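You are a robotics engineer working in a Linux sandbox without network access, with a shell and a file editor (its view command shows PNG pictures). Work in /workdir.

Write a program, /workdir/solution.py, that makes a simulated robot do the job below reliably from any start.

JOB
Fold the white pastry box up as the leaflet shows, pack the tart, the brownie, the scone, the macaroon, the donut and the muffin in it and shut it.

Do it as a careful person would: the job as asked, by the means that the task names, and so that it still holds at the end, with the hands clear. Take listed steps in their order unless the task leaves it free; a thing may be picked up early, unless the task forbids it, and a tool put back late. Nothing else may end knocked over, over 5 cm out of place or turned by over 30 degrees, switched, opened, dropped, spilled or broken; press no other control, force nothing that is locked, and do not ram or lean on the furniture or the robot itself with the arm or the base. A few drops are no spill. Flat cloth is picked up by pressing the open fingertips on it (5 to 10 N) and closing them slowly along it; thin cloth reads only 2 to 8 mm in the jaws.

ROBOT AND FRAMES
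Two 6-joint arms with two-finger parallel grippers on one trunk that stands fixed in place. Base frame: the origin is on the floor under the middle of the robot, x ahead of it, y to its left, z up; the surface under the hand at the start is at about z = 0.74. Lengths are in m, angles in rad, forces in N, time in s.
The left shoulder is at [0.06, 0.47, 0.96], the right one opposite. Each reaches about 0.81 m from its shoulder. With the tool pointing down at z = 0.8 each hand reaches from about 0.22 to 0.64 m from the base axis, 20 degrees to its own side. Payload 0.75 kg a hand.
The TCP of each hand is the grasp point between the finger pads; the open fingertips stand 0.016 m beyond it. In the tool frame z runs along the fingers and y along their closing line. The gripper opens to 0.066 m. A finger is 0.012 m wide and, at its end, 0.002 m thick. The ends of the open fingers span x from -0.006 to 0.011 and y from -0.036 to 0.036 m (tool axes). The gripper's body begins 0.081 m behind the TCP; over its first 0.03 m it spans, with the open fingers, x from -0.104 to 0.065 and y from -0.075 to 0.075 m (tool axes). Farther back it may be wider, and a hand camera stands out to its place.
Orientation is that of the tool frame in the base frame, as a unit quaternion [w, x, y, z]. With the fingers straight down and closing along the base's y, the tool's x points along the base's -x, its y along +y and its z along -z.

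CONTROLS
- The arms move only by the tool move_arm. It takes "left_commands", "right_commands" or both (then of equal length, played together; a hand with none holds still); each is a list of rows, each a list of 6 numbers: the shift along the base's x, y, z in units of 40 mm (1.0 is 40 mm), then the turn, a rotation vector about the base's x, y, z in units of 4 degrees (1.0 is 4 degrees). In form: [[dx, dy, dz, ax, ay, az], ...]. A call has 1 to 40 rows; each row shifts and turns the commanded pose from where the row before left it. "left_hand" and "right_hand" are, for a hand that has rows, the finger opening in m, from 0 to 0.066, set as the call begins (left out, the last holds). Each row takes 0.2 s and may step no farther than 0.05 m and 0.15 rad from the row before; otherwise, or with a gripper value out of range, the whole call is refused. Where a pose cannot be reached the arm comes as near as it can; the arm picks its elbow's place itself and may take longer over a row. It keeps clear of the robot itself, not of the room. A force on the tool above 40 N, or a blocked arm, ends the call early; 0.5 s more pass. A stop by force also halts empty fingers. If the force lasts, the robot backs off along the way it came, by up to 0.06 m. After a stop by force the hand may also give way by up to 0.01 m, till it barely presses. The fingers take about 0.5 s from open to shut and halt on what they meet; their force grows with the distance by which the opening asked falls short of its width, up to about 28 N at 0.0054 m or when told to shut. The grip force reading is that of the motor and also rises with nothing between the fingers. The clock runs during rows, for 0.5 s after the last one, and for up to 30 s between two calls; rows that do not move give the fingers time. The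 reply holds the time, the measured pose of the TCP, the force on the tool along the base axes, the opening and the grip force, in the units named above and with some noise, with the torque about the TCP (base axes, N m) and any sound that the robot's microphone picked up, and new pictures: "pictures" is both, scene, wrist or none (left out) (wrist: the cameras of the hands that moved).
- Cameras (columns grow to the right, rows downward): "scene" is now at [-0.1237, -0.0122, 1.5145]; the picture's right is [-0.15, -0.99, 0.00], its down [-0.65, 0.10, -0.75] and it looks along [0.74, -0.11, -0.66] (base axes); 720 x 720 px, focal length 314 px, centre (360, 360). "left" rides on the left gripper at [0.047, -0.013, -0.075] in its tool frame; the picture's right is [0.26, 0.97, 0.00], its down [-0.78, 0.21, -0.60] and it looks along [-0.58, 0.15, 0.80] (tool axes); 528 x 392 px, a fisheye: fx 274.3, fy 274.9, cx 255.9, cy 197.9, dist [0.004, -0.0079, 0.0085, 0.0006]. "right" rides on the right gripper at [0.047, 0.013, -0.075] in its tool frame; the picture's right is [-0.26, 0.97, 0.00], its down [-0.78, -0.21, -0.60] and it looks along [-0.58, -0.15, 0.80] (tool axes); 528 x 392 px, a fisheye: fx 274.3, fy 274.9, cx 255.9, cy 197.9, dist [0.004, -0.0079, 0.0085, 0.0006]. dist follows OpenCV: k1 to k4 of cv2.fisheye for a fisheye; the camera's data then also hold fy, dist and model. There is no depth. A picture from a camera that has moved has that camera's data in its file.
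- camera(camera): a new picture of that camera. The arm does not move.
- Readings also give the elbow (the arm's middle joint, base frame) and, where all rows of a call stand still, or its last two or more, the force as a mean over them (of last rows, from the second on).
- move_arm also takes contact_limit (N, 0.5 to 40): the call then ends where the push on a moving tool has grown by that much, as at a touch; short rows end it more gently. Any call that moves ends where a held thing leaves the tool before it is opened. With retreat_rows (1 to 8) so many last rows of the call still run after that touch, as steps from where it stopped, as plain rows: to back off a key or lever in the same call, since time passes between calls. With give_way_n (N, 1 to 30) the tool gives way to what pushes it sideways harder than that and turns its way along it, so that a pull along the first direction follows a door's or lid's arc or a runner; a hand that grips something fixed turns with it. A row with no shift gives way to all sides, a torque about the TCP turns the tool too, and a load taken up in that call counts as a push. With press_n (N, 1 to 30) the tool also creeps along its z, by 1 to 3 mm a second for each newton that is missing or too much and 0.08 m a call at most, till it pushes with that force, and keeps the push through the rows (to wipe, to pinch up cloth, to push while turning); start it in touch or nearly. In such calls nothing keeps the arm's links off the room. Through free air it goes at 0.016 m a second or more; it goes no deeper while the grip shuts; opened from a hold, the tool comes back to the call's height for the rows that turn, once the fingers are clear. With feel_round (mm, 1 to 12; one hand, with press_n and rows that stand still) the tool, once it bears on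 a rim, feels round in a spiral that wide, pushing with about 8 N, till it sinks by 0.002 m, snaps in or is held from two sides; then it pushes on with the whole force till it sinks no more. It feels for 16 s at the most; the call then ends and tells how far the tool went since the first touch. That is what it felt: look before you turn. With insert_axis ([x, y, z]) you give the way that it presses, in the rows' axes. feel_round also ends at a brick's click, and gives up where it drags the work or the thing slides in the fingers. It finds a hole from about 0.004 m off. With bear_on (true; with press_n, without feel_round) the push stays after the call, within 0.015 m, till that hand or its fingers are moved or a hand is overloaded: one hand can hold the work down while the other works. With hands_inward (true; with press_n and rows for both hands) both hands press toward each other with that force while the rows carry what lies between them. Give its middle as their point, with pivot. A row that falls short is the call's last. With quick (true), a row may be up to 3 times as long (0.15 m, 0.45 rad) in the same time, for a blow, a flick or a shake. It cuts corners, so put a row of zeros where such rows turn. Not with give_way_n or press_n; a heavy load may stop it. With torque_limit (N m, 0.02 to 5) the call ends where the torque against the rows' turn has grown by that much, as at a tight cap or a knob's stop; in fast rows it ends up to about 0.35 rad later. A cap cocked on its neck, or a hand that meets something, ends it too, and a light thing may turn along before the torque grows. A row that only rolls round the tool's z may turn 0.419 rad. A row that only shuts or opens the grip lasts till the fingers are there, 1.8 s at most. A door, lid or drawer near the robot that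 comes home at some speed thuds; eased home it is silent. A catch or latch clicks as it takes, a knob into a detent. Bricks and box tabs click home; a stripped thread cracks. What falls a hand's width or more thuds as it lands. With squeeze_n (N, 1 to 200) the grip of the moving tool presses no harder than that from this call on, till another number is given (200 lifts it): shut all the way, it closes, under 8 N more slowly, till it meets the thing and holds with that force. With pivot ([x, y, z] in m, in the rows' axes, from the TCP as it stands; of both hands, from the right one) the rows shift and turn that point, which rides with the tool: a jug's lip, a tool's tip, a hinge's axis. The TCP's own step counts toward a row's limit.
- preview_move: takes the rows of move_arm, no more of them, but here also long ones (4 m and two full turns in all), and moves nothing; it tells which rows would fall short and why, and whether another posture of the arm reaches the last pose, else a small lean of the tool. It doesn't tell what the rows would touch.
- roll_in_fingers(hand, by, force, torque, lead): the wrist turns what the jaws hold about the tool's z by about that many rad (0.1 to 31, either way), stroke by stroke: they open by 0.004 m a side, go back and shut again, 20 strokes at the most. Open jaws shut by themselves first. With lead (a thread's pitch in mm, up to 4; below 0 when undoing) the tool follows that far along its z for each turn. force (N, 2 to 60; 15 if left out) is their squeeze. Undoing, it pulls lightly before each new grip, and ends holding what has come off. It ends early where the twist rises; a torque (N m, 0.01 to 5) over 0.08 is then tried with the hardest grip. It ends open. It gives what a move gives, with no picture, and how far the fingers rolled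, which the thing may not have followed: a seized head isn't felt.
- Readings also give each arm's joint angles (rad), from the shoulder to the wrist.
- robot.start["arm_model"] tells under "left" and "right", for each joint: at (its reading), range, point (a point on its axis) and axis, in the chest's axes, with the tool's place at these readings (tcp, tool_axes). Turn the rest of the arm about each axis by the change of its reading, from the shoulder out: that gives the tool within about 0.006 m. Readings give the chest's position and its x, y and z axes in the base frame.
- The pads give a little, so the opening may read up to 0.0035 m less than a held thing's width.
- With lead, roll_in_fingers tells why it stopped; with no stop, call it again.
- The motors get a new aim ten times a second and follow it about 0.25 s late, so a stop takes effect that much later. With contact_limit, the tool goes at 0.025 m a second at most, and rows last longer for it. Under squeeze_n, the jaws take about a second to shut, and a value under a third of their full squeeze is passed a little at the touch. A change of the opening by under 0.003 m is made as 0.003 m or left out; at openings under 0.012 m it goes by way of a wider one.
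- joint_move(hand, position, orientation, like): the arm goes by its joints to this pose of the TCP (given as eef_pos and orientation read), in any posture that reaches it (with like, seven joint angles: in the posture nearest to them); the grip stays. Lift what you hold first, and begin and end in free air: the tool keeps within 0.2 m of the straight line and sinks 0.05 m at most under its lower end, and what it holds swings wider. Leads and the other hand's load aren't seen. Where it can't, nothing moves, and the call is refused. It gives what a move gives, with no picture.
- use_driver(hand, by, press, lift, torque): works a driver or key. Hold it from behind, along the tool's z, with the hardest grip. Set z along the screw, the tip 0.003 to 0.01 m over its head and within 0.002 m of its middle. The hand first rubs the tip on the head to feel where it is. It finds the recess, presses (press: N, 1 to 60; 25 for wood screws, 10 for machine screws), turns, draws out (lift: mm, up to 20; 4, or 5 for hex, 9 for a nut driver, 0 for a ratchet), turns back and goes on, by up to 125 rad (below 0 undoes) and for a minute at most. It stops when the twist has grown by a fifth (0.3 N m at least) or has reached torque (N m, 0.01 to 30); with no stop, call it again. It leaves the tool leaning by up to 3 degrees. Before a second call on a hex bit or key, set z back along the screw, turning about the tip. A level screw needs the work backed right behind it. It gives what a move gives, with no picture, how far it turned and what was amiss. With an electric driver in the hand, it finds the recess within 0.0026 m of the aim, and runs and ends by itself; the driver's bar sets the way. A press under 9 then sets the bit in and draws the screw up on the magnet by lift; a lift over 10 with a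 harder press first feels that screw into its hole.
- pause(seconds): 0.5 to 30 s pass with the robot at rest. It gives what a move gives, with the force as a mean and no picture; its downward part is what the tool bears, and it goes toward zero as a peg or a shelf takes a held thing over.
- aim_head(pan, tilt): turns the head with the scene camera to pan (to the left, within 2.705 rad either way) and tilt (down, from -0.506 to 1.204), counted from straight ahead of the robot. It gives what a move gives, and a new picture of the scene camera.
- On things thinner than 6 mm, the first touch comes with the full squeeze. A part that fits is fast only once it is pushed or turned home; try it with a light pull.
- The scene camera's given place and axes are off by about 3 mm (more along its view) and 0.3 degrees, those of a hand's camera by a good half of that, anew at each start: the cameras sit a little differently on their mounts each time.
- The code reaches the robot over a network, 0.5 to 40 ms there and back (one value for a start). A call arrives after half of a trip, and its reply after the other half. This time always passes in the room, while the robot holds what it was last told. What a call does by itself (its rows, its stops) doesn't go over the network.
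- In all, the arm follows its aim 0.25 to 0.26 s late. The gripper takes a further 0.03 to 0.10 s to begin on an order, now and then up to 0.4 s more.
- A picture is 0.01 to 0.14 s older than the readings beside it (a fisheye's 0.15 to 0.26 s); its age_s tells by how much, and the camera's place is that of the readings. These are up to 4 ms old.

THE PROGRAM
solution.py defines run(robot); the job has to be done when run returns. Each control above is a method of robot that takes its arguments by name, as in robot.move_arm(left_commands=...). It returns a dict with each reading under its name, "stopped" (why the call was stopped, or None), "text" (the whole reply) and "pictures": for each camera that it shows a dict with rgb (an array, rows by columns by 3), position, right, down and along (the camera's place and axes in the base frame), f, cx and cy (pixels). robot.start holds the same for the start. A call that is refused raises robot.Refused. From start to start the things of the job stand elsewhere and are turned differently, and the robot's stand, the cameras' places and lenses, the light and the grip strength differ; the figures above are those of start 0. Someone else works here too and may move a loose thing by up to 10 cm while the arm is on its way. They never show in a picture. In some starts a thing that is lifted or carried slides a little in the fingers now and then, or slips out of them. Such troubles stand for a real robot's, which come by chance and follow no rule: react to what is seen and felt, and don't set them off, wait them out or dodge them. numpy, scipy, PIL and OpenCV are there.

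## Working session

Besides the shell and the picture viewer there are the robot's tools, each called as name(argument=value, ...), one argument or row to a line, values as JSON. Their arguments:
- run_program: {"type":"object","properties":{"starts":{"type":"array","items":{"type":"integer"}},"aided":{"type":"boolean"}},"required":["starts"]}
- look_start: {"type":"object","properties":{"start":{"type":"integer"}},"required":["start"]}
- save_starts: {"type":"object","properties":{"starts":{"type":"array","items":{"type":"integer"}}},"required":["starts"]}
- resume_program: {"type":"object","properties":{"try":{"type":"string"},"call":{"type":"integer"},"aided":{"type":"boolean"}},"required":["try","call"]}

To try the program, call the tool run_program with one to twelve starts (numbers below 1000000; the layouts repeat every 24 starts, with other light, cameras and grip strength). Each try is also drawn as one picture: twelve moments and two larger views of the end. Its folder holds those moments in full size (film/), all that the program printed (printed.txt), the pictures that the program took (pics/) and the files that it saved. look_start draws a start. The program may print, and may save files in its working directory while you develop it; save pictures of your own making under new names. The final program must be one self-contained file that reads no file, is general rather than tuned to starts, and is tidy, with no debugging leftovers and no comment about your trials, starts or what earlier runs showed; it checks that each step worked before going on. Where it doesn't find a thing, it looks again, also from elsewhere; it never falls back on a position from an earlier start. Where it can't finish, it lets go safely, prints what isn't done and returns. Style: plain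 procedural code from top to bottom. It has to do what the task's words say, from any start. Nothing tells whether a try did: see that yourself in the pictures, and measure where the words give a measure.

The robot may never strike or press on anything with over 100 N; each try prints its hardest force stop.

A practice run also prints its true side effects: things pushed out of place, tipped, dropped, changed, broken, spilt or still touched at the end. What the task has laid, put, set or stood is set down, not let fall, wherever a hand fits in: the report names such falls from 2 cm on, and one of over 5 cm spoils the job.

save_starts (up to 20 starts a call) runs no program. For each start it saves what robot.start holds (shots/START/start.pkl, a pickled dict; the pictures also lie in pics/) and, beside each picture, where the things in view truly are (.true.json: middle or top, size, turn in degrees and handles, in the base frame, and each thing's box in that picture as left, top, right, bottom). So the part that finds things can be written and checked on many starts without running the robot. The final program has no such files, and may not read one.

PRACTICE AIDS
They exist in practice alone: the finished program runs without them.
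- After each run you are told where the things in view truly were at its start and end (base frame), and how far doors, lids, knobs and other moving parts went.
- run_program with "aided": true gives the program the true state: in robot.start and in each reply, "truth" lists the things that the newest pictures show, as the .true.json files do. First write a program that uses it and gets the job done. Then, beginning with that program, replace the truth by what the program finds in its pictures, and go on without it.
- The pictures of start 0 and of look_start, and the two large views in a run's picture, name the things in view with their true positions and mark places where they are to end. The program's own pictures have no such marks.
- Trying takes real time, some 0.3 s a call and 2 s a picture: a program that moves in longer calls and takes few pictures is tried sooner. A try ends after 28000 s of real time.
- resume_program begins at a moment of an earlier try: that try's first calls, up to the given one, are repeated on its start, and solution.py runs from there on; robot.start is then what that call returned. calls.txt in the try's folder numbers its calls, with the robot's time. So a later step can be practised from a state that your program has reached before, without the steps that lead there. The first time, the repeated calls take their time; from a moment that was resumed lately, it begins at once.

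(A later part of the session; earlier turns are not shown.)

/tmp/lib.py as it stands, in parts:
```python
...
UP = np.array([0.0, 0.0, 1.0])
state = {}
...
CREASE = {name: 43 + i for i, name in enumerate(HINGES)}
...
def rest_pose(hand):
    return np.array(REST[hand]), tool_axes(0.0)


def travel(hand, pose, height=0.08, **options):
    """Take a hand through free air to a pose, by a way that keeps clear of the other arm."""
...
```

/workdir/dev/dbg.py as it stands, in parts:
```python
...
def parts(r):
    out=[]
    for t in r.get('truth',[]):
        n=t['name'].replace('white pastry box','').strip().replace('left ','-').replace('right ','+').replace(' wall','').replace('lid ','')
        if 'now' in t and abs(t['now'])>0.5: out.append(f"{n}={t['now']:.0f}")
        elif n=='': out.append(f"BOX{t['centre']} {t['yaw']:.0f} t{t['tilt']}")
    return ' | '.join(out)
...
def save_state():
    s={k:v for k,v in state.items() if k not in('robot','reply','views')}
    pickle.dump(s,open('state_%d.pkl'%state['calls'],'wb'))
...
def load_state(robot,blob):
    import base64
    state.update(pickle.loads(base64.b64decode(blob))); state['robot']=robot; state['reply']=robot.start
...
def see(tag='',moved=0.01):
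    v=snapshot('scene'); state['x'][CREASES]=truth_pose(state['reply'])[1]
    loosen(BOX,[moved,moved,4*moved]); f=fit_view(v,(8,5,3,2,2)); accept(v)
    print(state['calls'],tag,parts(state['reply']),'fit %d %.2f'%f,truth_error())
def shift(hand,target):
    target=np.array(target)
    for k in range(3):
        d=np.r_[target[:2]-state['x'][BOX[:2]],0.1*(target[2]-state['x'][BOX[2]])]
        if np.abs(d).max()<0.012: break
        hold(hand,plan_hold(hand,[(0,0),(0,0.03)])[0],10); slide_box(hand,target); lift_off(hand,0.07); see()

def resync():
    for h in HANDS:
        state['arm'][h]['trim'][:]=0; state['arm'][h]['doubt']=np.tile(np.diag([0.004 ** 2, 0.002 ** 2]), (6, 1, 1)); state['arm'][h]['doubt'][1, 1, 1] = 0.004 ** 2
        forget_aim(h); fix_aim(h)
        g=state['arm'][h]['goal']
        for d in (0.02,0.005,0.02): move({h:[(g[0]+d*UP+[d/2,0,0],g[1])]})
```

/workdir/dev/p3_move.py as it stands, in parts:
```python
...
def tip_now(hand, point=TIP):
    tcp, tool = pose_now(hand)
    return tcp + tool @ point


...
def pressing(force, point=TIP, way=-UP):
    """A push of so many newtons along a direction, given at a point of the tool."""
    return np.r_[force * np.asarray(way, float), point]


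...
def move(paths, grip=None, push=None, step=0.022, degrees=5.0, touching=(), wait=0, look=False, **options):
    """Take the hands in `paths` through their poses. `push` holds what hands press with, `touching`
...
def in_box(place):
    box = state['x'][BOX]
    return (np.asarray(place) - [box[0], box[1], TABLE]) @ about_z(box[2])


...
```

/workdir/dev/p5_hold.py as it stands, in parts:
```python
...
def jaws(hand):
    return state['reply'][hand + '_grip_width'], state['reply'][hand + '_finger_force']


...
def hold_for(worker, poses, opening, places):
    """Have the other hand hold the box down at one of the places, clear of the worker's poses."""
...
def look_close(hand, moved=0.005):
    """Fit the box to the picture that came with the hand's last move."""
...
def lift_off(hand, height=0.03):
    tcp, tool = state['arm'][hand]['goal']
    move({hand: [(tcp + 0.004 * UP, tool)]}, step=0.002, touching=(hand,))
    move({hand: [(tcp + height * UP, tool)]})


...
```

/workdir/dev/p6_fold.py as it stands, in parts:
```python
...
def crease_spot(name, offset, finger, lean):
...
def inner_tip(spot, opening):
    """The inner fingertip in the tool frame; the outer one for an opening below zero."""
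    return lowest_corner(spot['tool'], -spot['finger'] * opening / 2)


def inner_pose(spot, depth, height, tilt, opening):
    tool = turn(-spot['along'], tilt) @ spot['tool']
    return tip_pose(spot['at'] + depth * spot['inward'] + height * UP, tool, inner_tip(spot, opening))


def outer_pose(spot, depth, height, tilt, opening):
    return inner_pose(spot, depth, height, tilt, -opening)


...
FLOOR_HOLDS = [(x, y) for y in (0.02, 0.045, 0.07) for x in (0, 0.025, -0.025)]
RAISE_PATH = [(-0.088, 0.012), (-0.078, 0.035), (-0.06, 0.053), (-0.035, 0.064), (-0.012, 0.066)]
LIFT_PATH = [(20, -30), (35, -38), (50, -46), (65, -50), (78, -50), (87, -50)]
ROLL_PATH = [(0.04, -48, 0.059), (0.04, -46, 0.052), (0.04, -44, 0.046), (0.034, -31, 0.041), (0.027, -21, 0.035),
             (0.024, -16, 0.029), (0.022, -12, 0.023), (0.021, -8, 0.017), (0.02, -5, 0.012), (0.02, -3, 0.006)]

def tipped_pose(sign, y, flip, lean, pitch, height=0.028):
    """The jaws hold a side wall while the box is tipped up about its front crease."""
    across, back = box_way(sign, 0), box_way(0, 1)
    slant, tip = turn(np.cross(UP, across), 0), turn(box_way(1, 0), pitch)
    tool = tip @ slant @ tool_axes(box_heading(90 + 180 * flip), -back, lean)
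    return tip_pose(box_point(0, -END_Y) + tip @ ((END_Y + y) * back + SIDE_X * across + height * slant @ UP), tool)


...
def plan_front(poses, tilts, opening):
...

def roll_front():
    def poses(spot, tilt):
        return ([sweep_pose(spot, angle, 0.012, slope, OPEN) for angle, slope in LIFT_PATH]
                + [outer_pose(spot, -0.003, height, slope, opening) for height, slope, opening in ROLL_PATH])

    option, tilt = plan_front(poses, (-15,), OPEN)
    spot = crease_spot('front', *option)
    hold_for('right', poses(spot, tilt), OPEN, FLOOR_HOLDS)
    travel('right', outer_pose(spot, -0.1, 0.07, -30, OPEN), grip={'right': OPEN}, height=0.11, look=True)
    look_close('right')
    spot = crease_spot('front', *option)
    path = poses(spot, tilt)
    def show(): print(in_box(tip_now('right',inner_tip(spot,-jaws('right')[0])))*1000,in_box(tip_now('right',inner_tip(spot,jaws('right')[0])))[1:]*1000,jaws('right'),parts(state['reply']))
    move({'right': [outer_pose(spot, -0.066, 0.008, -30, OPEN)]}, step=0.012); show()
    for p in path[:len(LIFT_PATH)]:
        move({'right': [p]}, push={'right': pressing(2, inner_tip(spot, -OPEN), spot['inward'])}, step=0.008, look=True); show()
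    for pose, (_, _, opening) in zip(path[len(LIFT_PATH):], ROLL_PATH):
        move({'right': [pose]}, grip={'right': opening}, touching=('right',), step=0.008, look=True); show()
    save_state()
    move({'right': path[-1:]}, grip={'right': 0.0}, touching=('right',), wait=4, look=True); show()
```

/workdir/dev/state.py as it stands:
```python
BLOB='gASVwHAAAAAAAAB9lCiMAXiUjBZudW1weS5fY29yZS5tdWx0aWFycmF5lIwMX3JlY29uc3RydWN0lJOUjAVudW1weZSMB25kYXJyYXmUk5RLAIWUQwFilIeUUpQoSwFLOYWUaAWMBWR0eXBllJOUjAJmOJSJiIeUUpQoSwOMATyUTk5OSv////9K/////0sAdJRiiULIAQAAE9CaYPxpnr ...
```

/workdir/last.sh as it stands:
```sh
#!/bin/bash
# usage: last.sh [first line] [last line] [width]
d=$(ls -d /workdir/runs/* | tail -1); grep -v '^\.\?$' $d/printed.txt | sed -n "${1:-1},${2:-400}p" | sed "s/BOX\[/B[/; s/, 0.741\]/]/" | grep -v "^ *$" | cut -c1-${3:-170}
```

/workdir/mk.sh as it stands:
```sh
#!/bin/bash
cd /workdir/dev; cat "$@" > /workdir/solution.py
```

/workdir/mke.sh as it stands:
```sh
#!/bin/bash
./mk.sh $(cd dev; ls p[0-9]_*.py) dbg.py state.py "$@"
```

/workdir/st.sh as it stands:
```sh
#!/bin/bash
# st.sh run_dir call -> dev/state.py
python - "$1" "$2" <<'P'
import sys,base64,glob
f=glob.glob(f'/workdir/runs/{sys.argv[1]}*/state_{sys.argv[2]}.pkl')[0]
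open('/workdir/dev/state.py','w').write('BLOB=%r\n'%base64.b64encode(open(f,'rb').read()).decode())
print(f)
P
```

```bash
cd /workdir && ./last.sh 1 90 200 | grep -v "look\|grasp" | sed 's/B\[[^|]*|//'
```

```text
front (-0.012, 1, -30, -15) 0.9036777508824593
   hold [-0.4 21.8 18.3] 0.12775968263428686 0.04623943644328519
[ -12.8 -170.3    8. ] [-113.3   41. ] (0.0659, 0.0)  inner=61 | wall top=1 | front=14 | -front ear=77 | -side=84 | +front ear=91 | +side=92
[ -13.6 -144.1   10. ] [-87.2  43.2] (0.0659, 0.1)  front=27 | inner=61 | -front ear=77 | +front ear=91 | -side=84 | +side=92
[ -12.9 -136.7   26.2] [-85.1  67.2] (0.0659, 0.0)  inner=61 | front=43 | -front ear=80 | +front ear=91 | -side=83 | +side=92
[ -12.5 -128.8   34.2] [-83.5  82. ] (0.0659, 0.0)  inner=61 | front=56 | -front ear=83 | +front ear=91 | -side=83 | +side=92
[ -11.3 -119.3   42.6] [-77.5  93.5] (0.0659, 0.1)  inner=61 | front=73 | -front ear=87 | -side=83 | +front ear=91 | +side=92
[  -9.7 -111.6   42.9] [-69.8  93.8] (0.0659, 0.1)  inner=61 | front=83 | -front ear=88 | +front ear=91 | -side=83 | +side=92
[  -9.5 -105.9   43.3] [-64.1  94.2] (0.0659, 0.0)  inner=61 | front=90 | -front ear=90 | -side=83 | +front ear=91 | +side=92
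[ -10.  -107.4   41.2] [-68.   85.1] (0.0591, 0.3)  inner=61 | front=88 | -front ear=89 | +front ear=90 | -side=83 | +side=92
[ -10.8 -106.9   41.6] [-70.8  79.1] (0.0521, 0.6)  inner=62 | wall top=1 | front=89 | -front ear=89 | +front ear=90 | -side=83 | +side=91
[ -10.5 -107.4   41.4] [-74.2  73.6] (0.0462, 0.3)  wall top=2 | inner=67 | front=88 | -front ear=89 | +front ear=90 | -side=83 | +side=91
[ -11.3 -105.8   36.6] [-70.6  58.1] (0.0413, 0.2)  wall top=5 | inner=89 | front=90 | -front ear=90 | +front ear=90 | -side=83 | +side=91
[ -11.1 -104.3   36.4] [-72.6  48.8] (0.034, 3.6)  wall top=7 | inner=102 | front=90 | -front ear=90 | +front ear=92 | -side=83 | +side=91
  !! 256 ['stopped in row 2 (right hand): the held thing left the tool; the commanded pose is now the measured one']
[  -9.2 -103.4   35.1] [-80.1  42. ] (0.0243, 16.6)  wall top=13 | inner=115 | front=90 | -front ear=90 | +front ear=90 | -side=84 | +side=91
[  -8.6 -103.3   34.4] [-79.9  39.8] (0.024, 3.0)  wall top=15 | inner=118 | front=90 | -front ear=90 | +front ear=90 | -side=85 | +side=91
[  -9.  -103.1   32.8] [-85.5  35.5] (0.0178, 3.5)  wall top=27 | inner=121 | front=90 | -front ear=90 | +front ear=90 | -side=86 | +side=91
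  !! 259 ['stopped in row 2 (right hand): the held thing left the tool; the commanded pose is now the measured one']
[ -12.6 -103.7   24.3] [-91.6  25.4] (0.0122, 2.2)  inner=127 | front=90 | wall top=40 | -front ear=90 | +front ear=90 | -side=88 | +side=91
  !! 260 ['stopped in row 3 (right hand): the held thing left the tool; the commanded pose is now the measured one']
[ -12.7 -104.1   21.9] [-96.3  22.4] (0.0078, 2.7)  inner=126 | front=90 | wall top=49 | -front ear=90 | +front ear=90 | -side=88 | +side=91
[ -13.3 -105.    21.4] [-99.9  21.7] (0.0051, 30.2)  inner=127 | front=90 | wall top=53 | -front ear=90 | +front ear=90 | -side=88 | -back ear=78
262   inner=127 | front=90 | wall top=53 | -front ear=90 | +front ear=90 | -side=88 | -back ear=78 | +side=92 | +back ear=78 fit 230 0.96 [-0.   7.4  8.5]
```

```bash
cd /workdir && ls runs/050_start5/pics | tail -4; cat > dev/e18.py <<'E'
def run(robot):
    load_state(robot,BLOB); h='right'
    spot=crease_spot('front',-0.012,1,-30)
    def show(t=''): print(t,in_box(tip_now('right',inner_tip(spot,-jaws('right')[0])))*1000,jaws('right'),state['reply']['right_ft_force'],parts(state['reply']))
    pose=outer_pose(spot,-0.002,0.021,-2,0.005)
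    for sq,f in ((200,15),(200,28),(12,20),(12,28)):
        move({h:[pose]},grip={h:0.0},push={h:pressing(f)},squeeze_n=sq,wait=6,look=True); show('%d %d'%(sq,f))
    move({h:[pose]},grip={h:0.012},touching=(h,),wait=2,look=True); show('open 12')
    move({h:[pose]},grip={h:0.03},touching=(h,),wait=2,look=True); show('open 30')
    save_state()
    print(' '*3500)
E
./st.sh 050 262; ./mke.sh e18.py
```

```text
310_right.json
310_right.png
311_scene.json
311_scene.png
/workdir/runs/050_start5/state_262.pkl
```

resume_program(
  try="050_start5",
  call=262,
  aided=true,
)

```text
start 5: the program ran to its end; ended at 478 s after 6 calls; force stops 0; side effects: tart box is still touched; tart box front is still touched; tart box inner is still touched; picture: runs/051_start5/film.png
truly, at the start (base frame, m): white pastry box middle [0.415, 0.226, 0.741], turned -4.0 degrees; tart middle [0.314, -0.241, 0.751], turned -155.0 degrees; white pastry box inside top [0.415, 0.227, 0.742], turned -4.0 degrees; brownie middle [0.333, -0.323, 0.751], turned -35.0 degrees; scone middle [0.337, -0.135, 0.753], turned -80.0 degrees; macaroon middle [0.547, -0.065, 0.754], turned -7.0 degrees; donut middle [0.428, -0.306, 0.75], turned 150.0 degrees; muffin middle [0.493, -0.182, 0.755], turned 65.0 degrees; white pastry box left front ear middle [0.28, 0.103, 0.741], turned to -0.0 degrees (shut 90.0, open 0.0); white pastry box front wall middle [0.406, 0.095, 0.741], turned to -0.0 degrees (shut 90.0, open 0.0); white pastry box wall top middle [0.405, 0.067, 0.741], turned to -0.0 degrees (shut 90.0, open 0.0); white pastry box inner wall middle [0.403, 0.039, 0.741], turned to -0.0 degrees (shut 90.0, open 0.0); white pastry box left side middle [0.288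, 0.234, 0.741], turned to 0.0 degrees (shut 90.0, open 0.0); white pastry box right front ear middle [0.533, 0.086, 0.741], turned to -0.0 degrees (shut 90.0, open 0.0); white pastry box right side middle [0.542, 0.217, 0.741], turned to 0.0 degrees (shut 90.0, open 0.0); white pastry box left back ear middle [0.298, 0.364, 0.741], turned to 0.0 degrees (shut 90.0, open 0.0)
truly, at the end (base frame, m): white pastry box middle [0.42, 0.129, 0.743], turned -6.0 degrees; tart middle [0.314, -0.241, 0.751], turned -155.0 degrees; white pastry box inside top [0.42, 0.13, 0.744], turned -6.0 degrees; brownie middle [0.333, -0.323, 0.751], turned -35.0 degrees; scone middle [0.337, -0.135, 0.753], turned -80.0 degrees; macaroon middle [0.547, -0.065, 0.754], turned -7.0 degrees; muffin middle [0.493, -0.182, 0.755], turned 65.0 degrees; white pastry box inner wall middle [0.411, 0.042, 0.779], turned to 106.7 degrees (shut 90.0, open 0.0); white pastry box front wall middle [0.409, 0.025, 0.771], turned to 89.3 degrees (shut 90.0, open 0.0); white pastry box wall top middle [0.409, 0.027, 0.798], turned to 39.7 degrees (shut 90.0, open 0.0); white pastry box left front ear middle [0.337, 0.035, 0.771], turned to 89.6 degrees (shut 90.0, open 0.0); white pastry box back wall middle [0.434, 0.259, 0.741], turned to 0.9 degrees (shut 90.0, open 0.0); white pastry box left back ear middle [0.357, 0.245, 0.767], turned to 77.5 degrees (shut 90.0, open 0.0); white pastry box right front ear middle [0.48, 0.02, 0.769], turned to 89.6 degrees (shut 90.0, open 0.0); white pastry box left side middle [0.319, 0.14, 0.769], turned to 88.3 degrees (shut 90.0, open 0.0); white pastry box right back ear middle [0.504, 0.229, 0.766], turned to 77.8 degrees (shut 90.0, open 0.0)
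truly, parts that move: white pastry box left front ear turns from 90 (shut) to 0 (open) degrees: -0 at the start, -0 to 90.4 on the way, 89.6 at the end; white pastry box front wall turns from 90 (shut) to 0 (open) degrees: -0 at the start, -0 to 90.5 on the way, 89.3 at the end; white pastry box wall top turns from 90 (shut) to 0 (open) degrees: -0 at the start, -0 to 55.7 on the way, 39.7 at the end; white pastry box inner wall turns from 90 (shut) to 0 (open) degrees: -0 at the start, -0 to 126.7 on the way, 106.7 at the end; white pastry box left side turns from 90 (shut) to 0 (open) degrees: 0 at the start, 0 to 88.3 on the way, 88.3 at the end; white pastry box right front ear turns from 90 (shut) to 0 (open) degrees: -0 at the start, -0 to 92.5 on the way, 89.6 at the end; white pastry box right side turns from 90 (shut) to 0 (open) degrees: 0 at the start, 0 to 91.6 on the way, 91.4 at the end; white pastry box left back ear turns from 90 (shut) to 0 (open) degrees: 0 at the start, 0 to 77.7 on the way, 77.5 at the end
```

```bash
cd /workdir && ./last.sh 1 90 200 | sed 's/B\[[^|]*|//'
```

```text
200 15 [ -16.3 -104.7   22.2] (0.0051, 29.5) [-3.1, -0.4, 16.3]  inner=126 | front=90 | wall top=54 | -front ear=90 | +front ear=90 | -side=88 | back=-1 | -back ear=78 | 
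200 28 [ -16.  -105.1   22.5] (0.0051, 29.5) [4.0, 12.0, 33.7]  inner=124 | front=90 | wall top=55 | -front ear=90 | +front ear=90 | -side=88 | back=-1 | -back ear=78 | +
12 20 [ -18.6 -108.1   11.9] (0.0057, 11.0) [-3.7, -5.4, 14.4]  front=90 | inner=124 | wall top=56 | -front ear=90 | +front ear=90 | -side=88 | back=-1 | -back ear=78 | +
12 28 [ -19.3 -109.6   11.9] (0.0057, 11.6) [4.8, 12.3, 12.7]  front=90 | inner=124 | wall top=56 | -front ear=90 | +front ear=90 | -side=88 | back=-1 | -back ear=78 | +s
open 12 [ -13.3 -115.7   13.4] (0.0124, 2.3) [-1.1, -2.8, -8.7]  front=90 | inner=124 | wall top=48 | -front ear=90 | +front ear=90 | back=1 | -back ear=78 | -side=88 | +
open 30 [ -10.9 -119.8   24.9] (0.0281, 1.7) [-2.4, -6.7, -5.3]  inner=107 | front=89 | wall top=40 | -front ear=90 | back=1 | -back ear=78 | +front ear=90 | -side=88 | +b
```

```bash
cd /workdir
python - <<'P'
s=open('dev/p6_fold.py').read()
a=s.index('def roll_front')
s=s[:a]+'''def roll_front():
    def poses(spot, tilt):
        return [inner_pose(spot, *step) for step in ROLL_PATH]

    option, tilt = plan_front(poses, (-15,), 0.046)
    spot = crease_spot('front', *option)
    hold_for('right', poses(spot, tilt), 0.046, FLOOR_HOLDS)
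    travel('right', inner_pose(spot, -0.11, 0.085, -30, 0.02), grip={'right': 0.02}, height=0.11, look=True)
    look_close('right')
    spot = crease_spot('front', *option)
    def show(): print(in_box(tip_now('right',inner_tip(spot,-jaws('right')[0])))*1000,in_box(tip_now('right',inner_tip(spot,jaws('right')[0])))[1:]*1000,jaws('right'),parts(state['reply']))
    for pose, step in zip(poses(spot, tilt), ROLL_PATH):
        move({'right': [pose]}, grip={'right': step[3]}, push={'right': pressing(2.5, inner_tip(spot, step[3]), spot['inward'] if step[1] > 0.07 else -UP)}, step=0.008, look=True); show()
    save_state()
    move({'right': [pose]}, grip={'right': 0.0}, touching=('right',), wait=4, look=True); show()
    move({'right': [pose]}, grip={'right': 0.012}, touching=('right',), wait=2, look=True); show()
    move({'right': [pose]}, grip={'right': 0.03}, touching=('right',), wait=2, look=True); show()
'''
a=s.index('LIFT_PATH = '); b=s.index('def tipped_pose')
s=s[:a]+'''ROLL_PATH = [(-0.1, 0.046, -30, 0.02), (-0.08, 0.052, -30, 0.02), (-0.06, 0.072, -30, 0.02), (-0.036, 0.086, -30, 0.02), (-0.02, 0.09, -30, 0.046),
             (0.0, 0.092, -30, 0.046), (0.019, 0.087, -30, 0.046), (0.031, 0.076, -30, 0.046), (0.0375, 0.064, -30, 0.046),
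             (0.038, 0.054, -26, 0.045), (0.033, 0.039, -20, 0.038), (0.028, 0.032, -16, 0.032), (0.023, 0.027, -12, 0.026),
             (0.017, 0.023, -8, 0.02), (0.011, 0.021, -5, 0.013), (0.006, 0.02, -3, 0.007)]


'''+s[b:]
open('dev/p6_fold.py','w').write(s)
P
cat > dev/e18.py <<'E'
def run(robot):
    load_state(robot,BLOB); lift_off('left',0.07); travel('right',rest_pose('right'),height=0.14); resync()
    state['x'][CREASE['front']]=np.radians(38)
    shift('left',(0.41,0.155,0.0)); save_state()
    roll_front(); see(); save_state()
    print(' '*3500)
E
./st.sh 045 200; ./mke.sh e18.py
```

```text
/workdir/runs/045_start5/state_200.pkl
```

resume_program(
  try="045_start5",
  call=200,
  aided=true,
)

```text
start 5: the program ran to its end; ended at 430 s after 41 calls; force stops 0; side effects: tart box is still touched; tart box inner is still touched; picture: runs/052_start5/film.png
truly, at the start (base frame, m): white pastry box middle [0.415, 0.226, 0.741], turned -4.0 degrees; tart middle [0.314, -0.241, 0.751], turned -155.0 degrees; white pastry box inside top [0.415, 0.227, 0.742], turned -4.0 degrees; brownie middle [0.333, -0.323, 0.751], turned -35.0 degrees; scone middle [0.337, -0.135, 0.753], turned -80.0 degrees; macaroon middle [0.547, -0.065, 0.754], turned -7.0 degrees; donut middle [0.428, -0.306, 0.75], turned 150.0 degrees; muffin middle [0.493, -0.182, 0.755], turned 65.0 degrees; white pastry box left front ear middle [0.28, 0.103, 0.741], turned to -0.0 degrees (shut 90.0, open 0.0); white pastry box front wall middle [0.406, 0.095, 0.741], turned to -0.0 degrees (shut 90.0, open 0.0); white pastry box wall top middle [0.405, 0.067, 0.741], turned to -0.0 degrees (shut 90.0, open 0.0); white pastry box inner wall middle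 [0.403, 0.039, 0.741], turned to -0.0 degrees (shut 90.0, open 0.0); white pastry box left side middle [0.288, 0.234, 0.741], turned to 0.0 degrees (shut 90.0, open 0.0); white pastry box right front ear middle [0.533, 0.086, 0.741], turned to -0.0 degrees (shut 90.0, open 0.0); white pastry box right side middle [0.542, 0.217, 0.741], turned to 0.0 degrees (shut 90.0, open 0.0); white pastry box left back ear middle [0.298, 0.364, 0.741], turned to 0.0 degrees (shut 90.0, open 0.0)
truly, at the end (base frame, m): white pastry box middle [0.418, 0.155, 0.741], turned -5.0 degrees; tart middle [0.314, -0.241, 0.751], turned -155.0 degrees; white pastry box inside top [0.418, 0.156, 0.742], turned -5.0 degrees; scone middle [0.337, -0.135, 0.753], turned -80.0 degrees; macaroon middle [0.547, -0.065, 0.754], turned -7.0 degrees; muffin middle [0.493, -0.182, 0.755], turned 65.0 degrees; white pastry box front wall middle [0.409, 0.051, 0.767], turned to 89.2 degrees (shut 90.0, open 0.0); white pastry box inner wall middle [0.411, 0.063, 0.768], turned to 62.4 degrees (shut 90.0, open 0.0); white pastry box wall top middle [0.41, 0.053, 0.793], turned to 99.6 degrees (shut 90.0, open 0.0); white pastry box left front ear middle [0.338, 0.059, 0.767], turned to 89.6 degrees (shut 90.0, open 0.0); white pastry box right front ear middle [0.481, 0.047, 0.766], turned to 89.6 degrees (shut 90.0, open 0.0); white pastry box left side middle [0.318, 0.164, 0.767], turned to 90.4 degrees (shut 90.0, open 0.0); white pastry box back wall middle [0.429, 0.285, 0.741], turned to 0.0 degrees (shut 90.0, open 0.0); white pastry box right side middle [0.518, 0.147, 0.767], turned to 91.4 degrees (shut 90.0, open 0.0); white pastry box left back ear middle [0.354, 0.269, 0.767], turned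 to 78.0 degrees (shut 90.0, open 0.0); white pastry box right back ear middle [0.5, 0.256, 0.766], turned to 78.3 degrees (shut 90.0, open 0.0)
truly, parts that move: white pastry box left front ear turns from 90 (shut) to 0 (open) degrees: -0 at the start, -41.2 to 149.3 on the way, 89.6 at the end; white pastry box front wall turns from 90 (shut) to 0 (open) degrees: -0 at the start, -3.7 to 90.6 on the way, 89.2 at the end; white pastry box wall top turns from 90 (shut) to 0 (open) degrees: -0 at the start, -0.4 to 102.9 on the way, 99.6 at the end; white pastry box inner wall turns from 90 (shut) to 0 (open) degrees: -0 at the start, -0.4 to 62.4 on the way, 62.4 at the end; white pastry box left side turns from 90 (shut) to 0 (open) degrees: 0 at the start, 0 to 91.6 on the way, 90.4 at the end; white pastry box right front ear turns from 90 (shut) to 0 (open) degrees: -0 at the start, -41.1 to 151 on the way, 89.6 at the end; white pastry box right side turns from 90 (shut) to 0 (open) degrees: 0 at the start, 0 to 96.9 on the way, 91.4 at the end; white pastry box left back ear turns from 90 (shut) to 0 (open) degrees: 0 at the start, -37.4 to 151 on the way, 78 at the end
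```

```bash
cd /workdir && ./last.sh 1 90 190 | sed 's/B\[[^|]*|//; s/ | .back ear=7[0-9]//g'
```

```text
218   +side=92 | -side=84 | +front ear=91 | -front ear=78 | front=35 | wall top=1 fit 357 0.96 [-0.1  5.7 11.8]
front (-0.012, 1, -30, -15) 1.0280625886026384
   hold [-0.6 23.3 18. ] 0.01968260975618299 0.052401252006444125
   look 101 0.73 step [ 0.9  2.6 -3.5] vs truth [0.7 8.7 8.3]
[ -12.3 -221.8   36. ] [-204.6   46.1] (0.02, 0.1)  inner=1 | wall top=1 | front=35 | -side=84 | +side=92
[  -9.9 -203.4   44.6] [-186.7   54.3] (0.0194, 0.1)  inner=12 | wall top=12 | front=29 | -side=84 | +side=92
[ -13.6 -179.1   62.6] [-161.8   72.7] (0.02, 0.1)  inner=6 | wall top=8 | front=53 | -front ear=82 | -side=83 | +side=92
[ -13.7 -153.2   78.2] [-136.    88.4] (0.02, 0.1)  inner=5 | wall top=8 | front=68 | -front ear=86 | -side=83 | +side=92
[ -11.  -160.5   69.6] [-121.   93.] (0.0459, 0.1)  inner=5 | wall top=8 | front=76 | -front ear=87 | -side=83 | +side=92
[ -12.3 -141.1   71.3] [-101.7   94.8] (0.0459, 0.1)  inner=5 | wall top=8 | front=88 | -front ear=89 | -side=83 | +side=92
[ -12.5 -123.2   65.6] [-84.   88.8] (0.0456, 0.0)  inner=14 | wall top=19 | front=91 | -front ear=92 | -side=83 | +side=92
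[ -11.9 -109.7   57.4] [-70.6  80.8] (0.0456, 0.0)  inner=15 | wall top=39 | front=91 | -front ear=94 | -side=83 | +front ear=91 | +side=92
[ -11.7 -104.9   45.8] [-64.9  69.3] (0.0464, 1.7)  inner=16 | wall top=54 | front=90 | -front ear=95 | +front ear=93 | -side=84 | +side=92
[ -11.5 -106.7   35.8] [-65.3  56.5] (0.0462, 0.8)  wall top=75 | inner=16 | front=89 | -front ear=93 | +front ear=91 | -side=87 | +side=92
[ -11.2 -105.9   28.4] [-70.1  41.9] (0.0383, 0.2)  wall top=98 | inner=15 | front=90 | -front ear=92 | +front ear=90 | -side=90
[ -11.3 -104.6   28.4] [-75.1  37.2] (0.0308, 1.4)  wall top=103 | inner=21 | front=90 | -front ear=90 | +front ear=90 | -side=90
[ -11.1 -104.5   28.5] [-80.3  33.9] (0.0248, 2.9)  wall top=103 | inner=33 | front=90 | -front ear=90 | +front ear=90 | -side=90
  !! 235 ['stopped in row 2 (right hand): the held thing left the tool; the commanded pose is now the measured one']
[ -10.6 -104.    27.2] [-85.3  30.1] (0.0189, 3.3)  wall top=102 | front=90 | inner=48 | -front ear=90 | +front ear=90 | -side=90
[  -9.2 -103.2   28. ] [-89.3  29.5] (0.014, 4.3)  wall top=101 | front=90 | inner=60 | -front ear=90 | +front ear=90 | -side=90 | +side=91
[ -11.  -104.2   28.4] [-91.2  29.4] (0.013, 31.2)  wall top=102 | front=90 | inner=60 | -front ear=90 | +front ear=90 | -side=90 | +side=91
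[ -10.9 -104.4   28.4] [-91.7  29.4] (0.0127, 30.9)  wall top=102 | front=90 | inner=60 | -front ear=90 | +front ear=90 | -side=90 | +side=91
[ -10.9 -104.8   28.4] [-91.3  29.2] (0.0135, 5.3)  wall top=101 | front=90 | inner=61 | -front ear=90 | +front ear=90 | -side=90 | +side=91
[ -12.9 -117.6   18.4] [-87.7  20. ] (0.03, 0.9)  front=89 | inner=62 | wall top=100 | -front ear=90 | +front ear=90 | -side=90 | +side=91
241   front=89 | inner=62 | wall top=100 | -front ear=90 | +front ear=90 | -side=90 | +side=91 fit 245 0.97 [-0.   6.4 11.5]
```

```bash
cd /workdir && ls dev && wc -l dev/*.py && cat mke.sh st.sh last.sh wv.sh
```

```text
base.py
dbg.py
e1.py
e10.py
e11.py
e12.py
e13.py
e14.py
e15.py
e16.py
e17.py
e18.py
e19.py
e2.py
e20.py
e21.py
e22.py
e3.py
e4.py
e5.py
e6.py
e7.py
e8.py
e9.py
kin.py
p1_core.py
p2_model.py
p3_move.py
p4_plan.py
p5_hold.py
p6_fold.py
state.py
    49 dev/base.py
   133 dev/dbg.py
    15 dev/e1.py
    39 dev/e10.py
    32 dev/e11.py
    62 dev/e12.py
    35 dev/e13.py
    18 dev/e14.py
    18 dev/e15.py
    21 dev/e16.py
     8 dev/e17.py
     6 dev/e18.py
    15 dev/e19.py
    16 dev/e2.py
    15 dev/e20.py
    15 dev/e21.py
    30 dev/e22.py
    29 dev/e3.py
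    19 dev/e4.py
    25 dev/e5.py
    21 dev/e6.py
    39 dev/e7.py
    16 dev/e8.py
    30 dev/e9.py
    27 dev/kin.py
   186 dev/p1_core.py
   373 dev/p2_model.py
   184 dev/p3_move.py
   136 dev/p4_plan.py
   136 dev/p5_hold.py
   344 dev/p6_fold.py
     1 dev/state.py
  2093 total
#!/bin/bash
./mk.sh $(cd dev; ls p[0-9]_*.py) dbg.py state.py "$@"
#!/bin/bash
# st.sh run_dir call -> dev/state.py
python - "$1" "$2" <<'P'
import sys,base64,glob
f=glob.glob(f'/workdir/runs/{sys.argv[1]}*/state_{sys.argv[2]}.pkl')[0]
open('/workdir/dev/state.py','w').write('BLOB=%r\n'%base64.b64encode(open(f,'rb').read()).decode())
print(f)
P
#!/bin/bash
# usage: last.sh [first line] [last line] [width]
d=$(ls -d /workdir/runs/* | tail -1); grep -v '^\.\?$' $d/printed.txt | sed -n "${1:-1},${2:-400}p" | sed "s/BOX\[/B[/; s/, 0.741\]/]/" | grep -v "^ *$" | cut -c1-${3:-170}
#!/bin/bash
# wv.sh run cols scale names...
d=$(ls -d /workdir/runs/$1* | head -1); c=$2; s=$3; shift 3
python - "$d" "$c" "$s" "$@" <<'P'
import sys,glob
sys.path.insert(0,'/workdir')
from montage import mont
d=sys.argv[1]
fs=[f for n in sys.argv[4:] for f in sorted(glob.glob(f'{d}/pics/{n}*.png'))]
mont(fs,'/workdir/pics/m.png',int(sys.argv[2]),scale=float(sys.argv[3]))
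P
```

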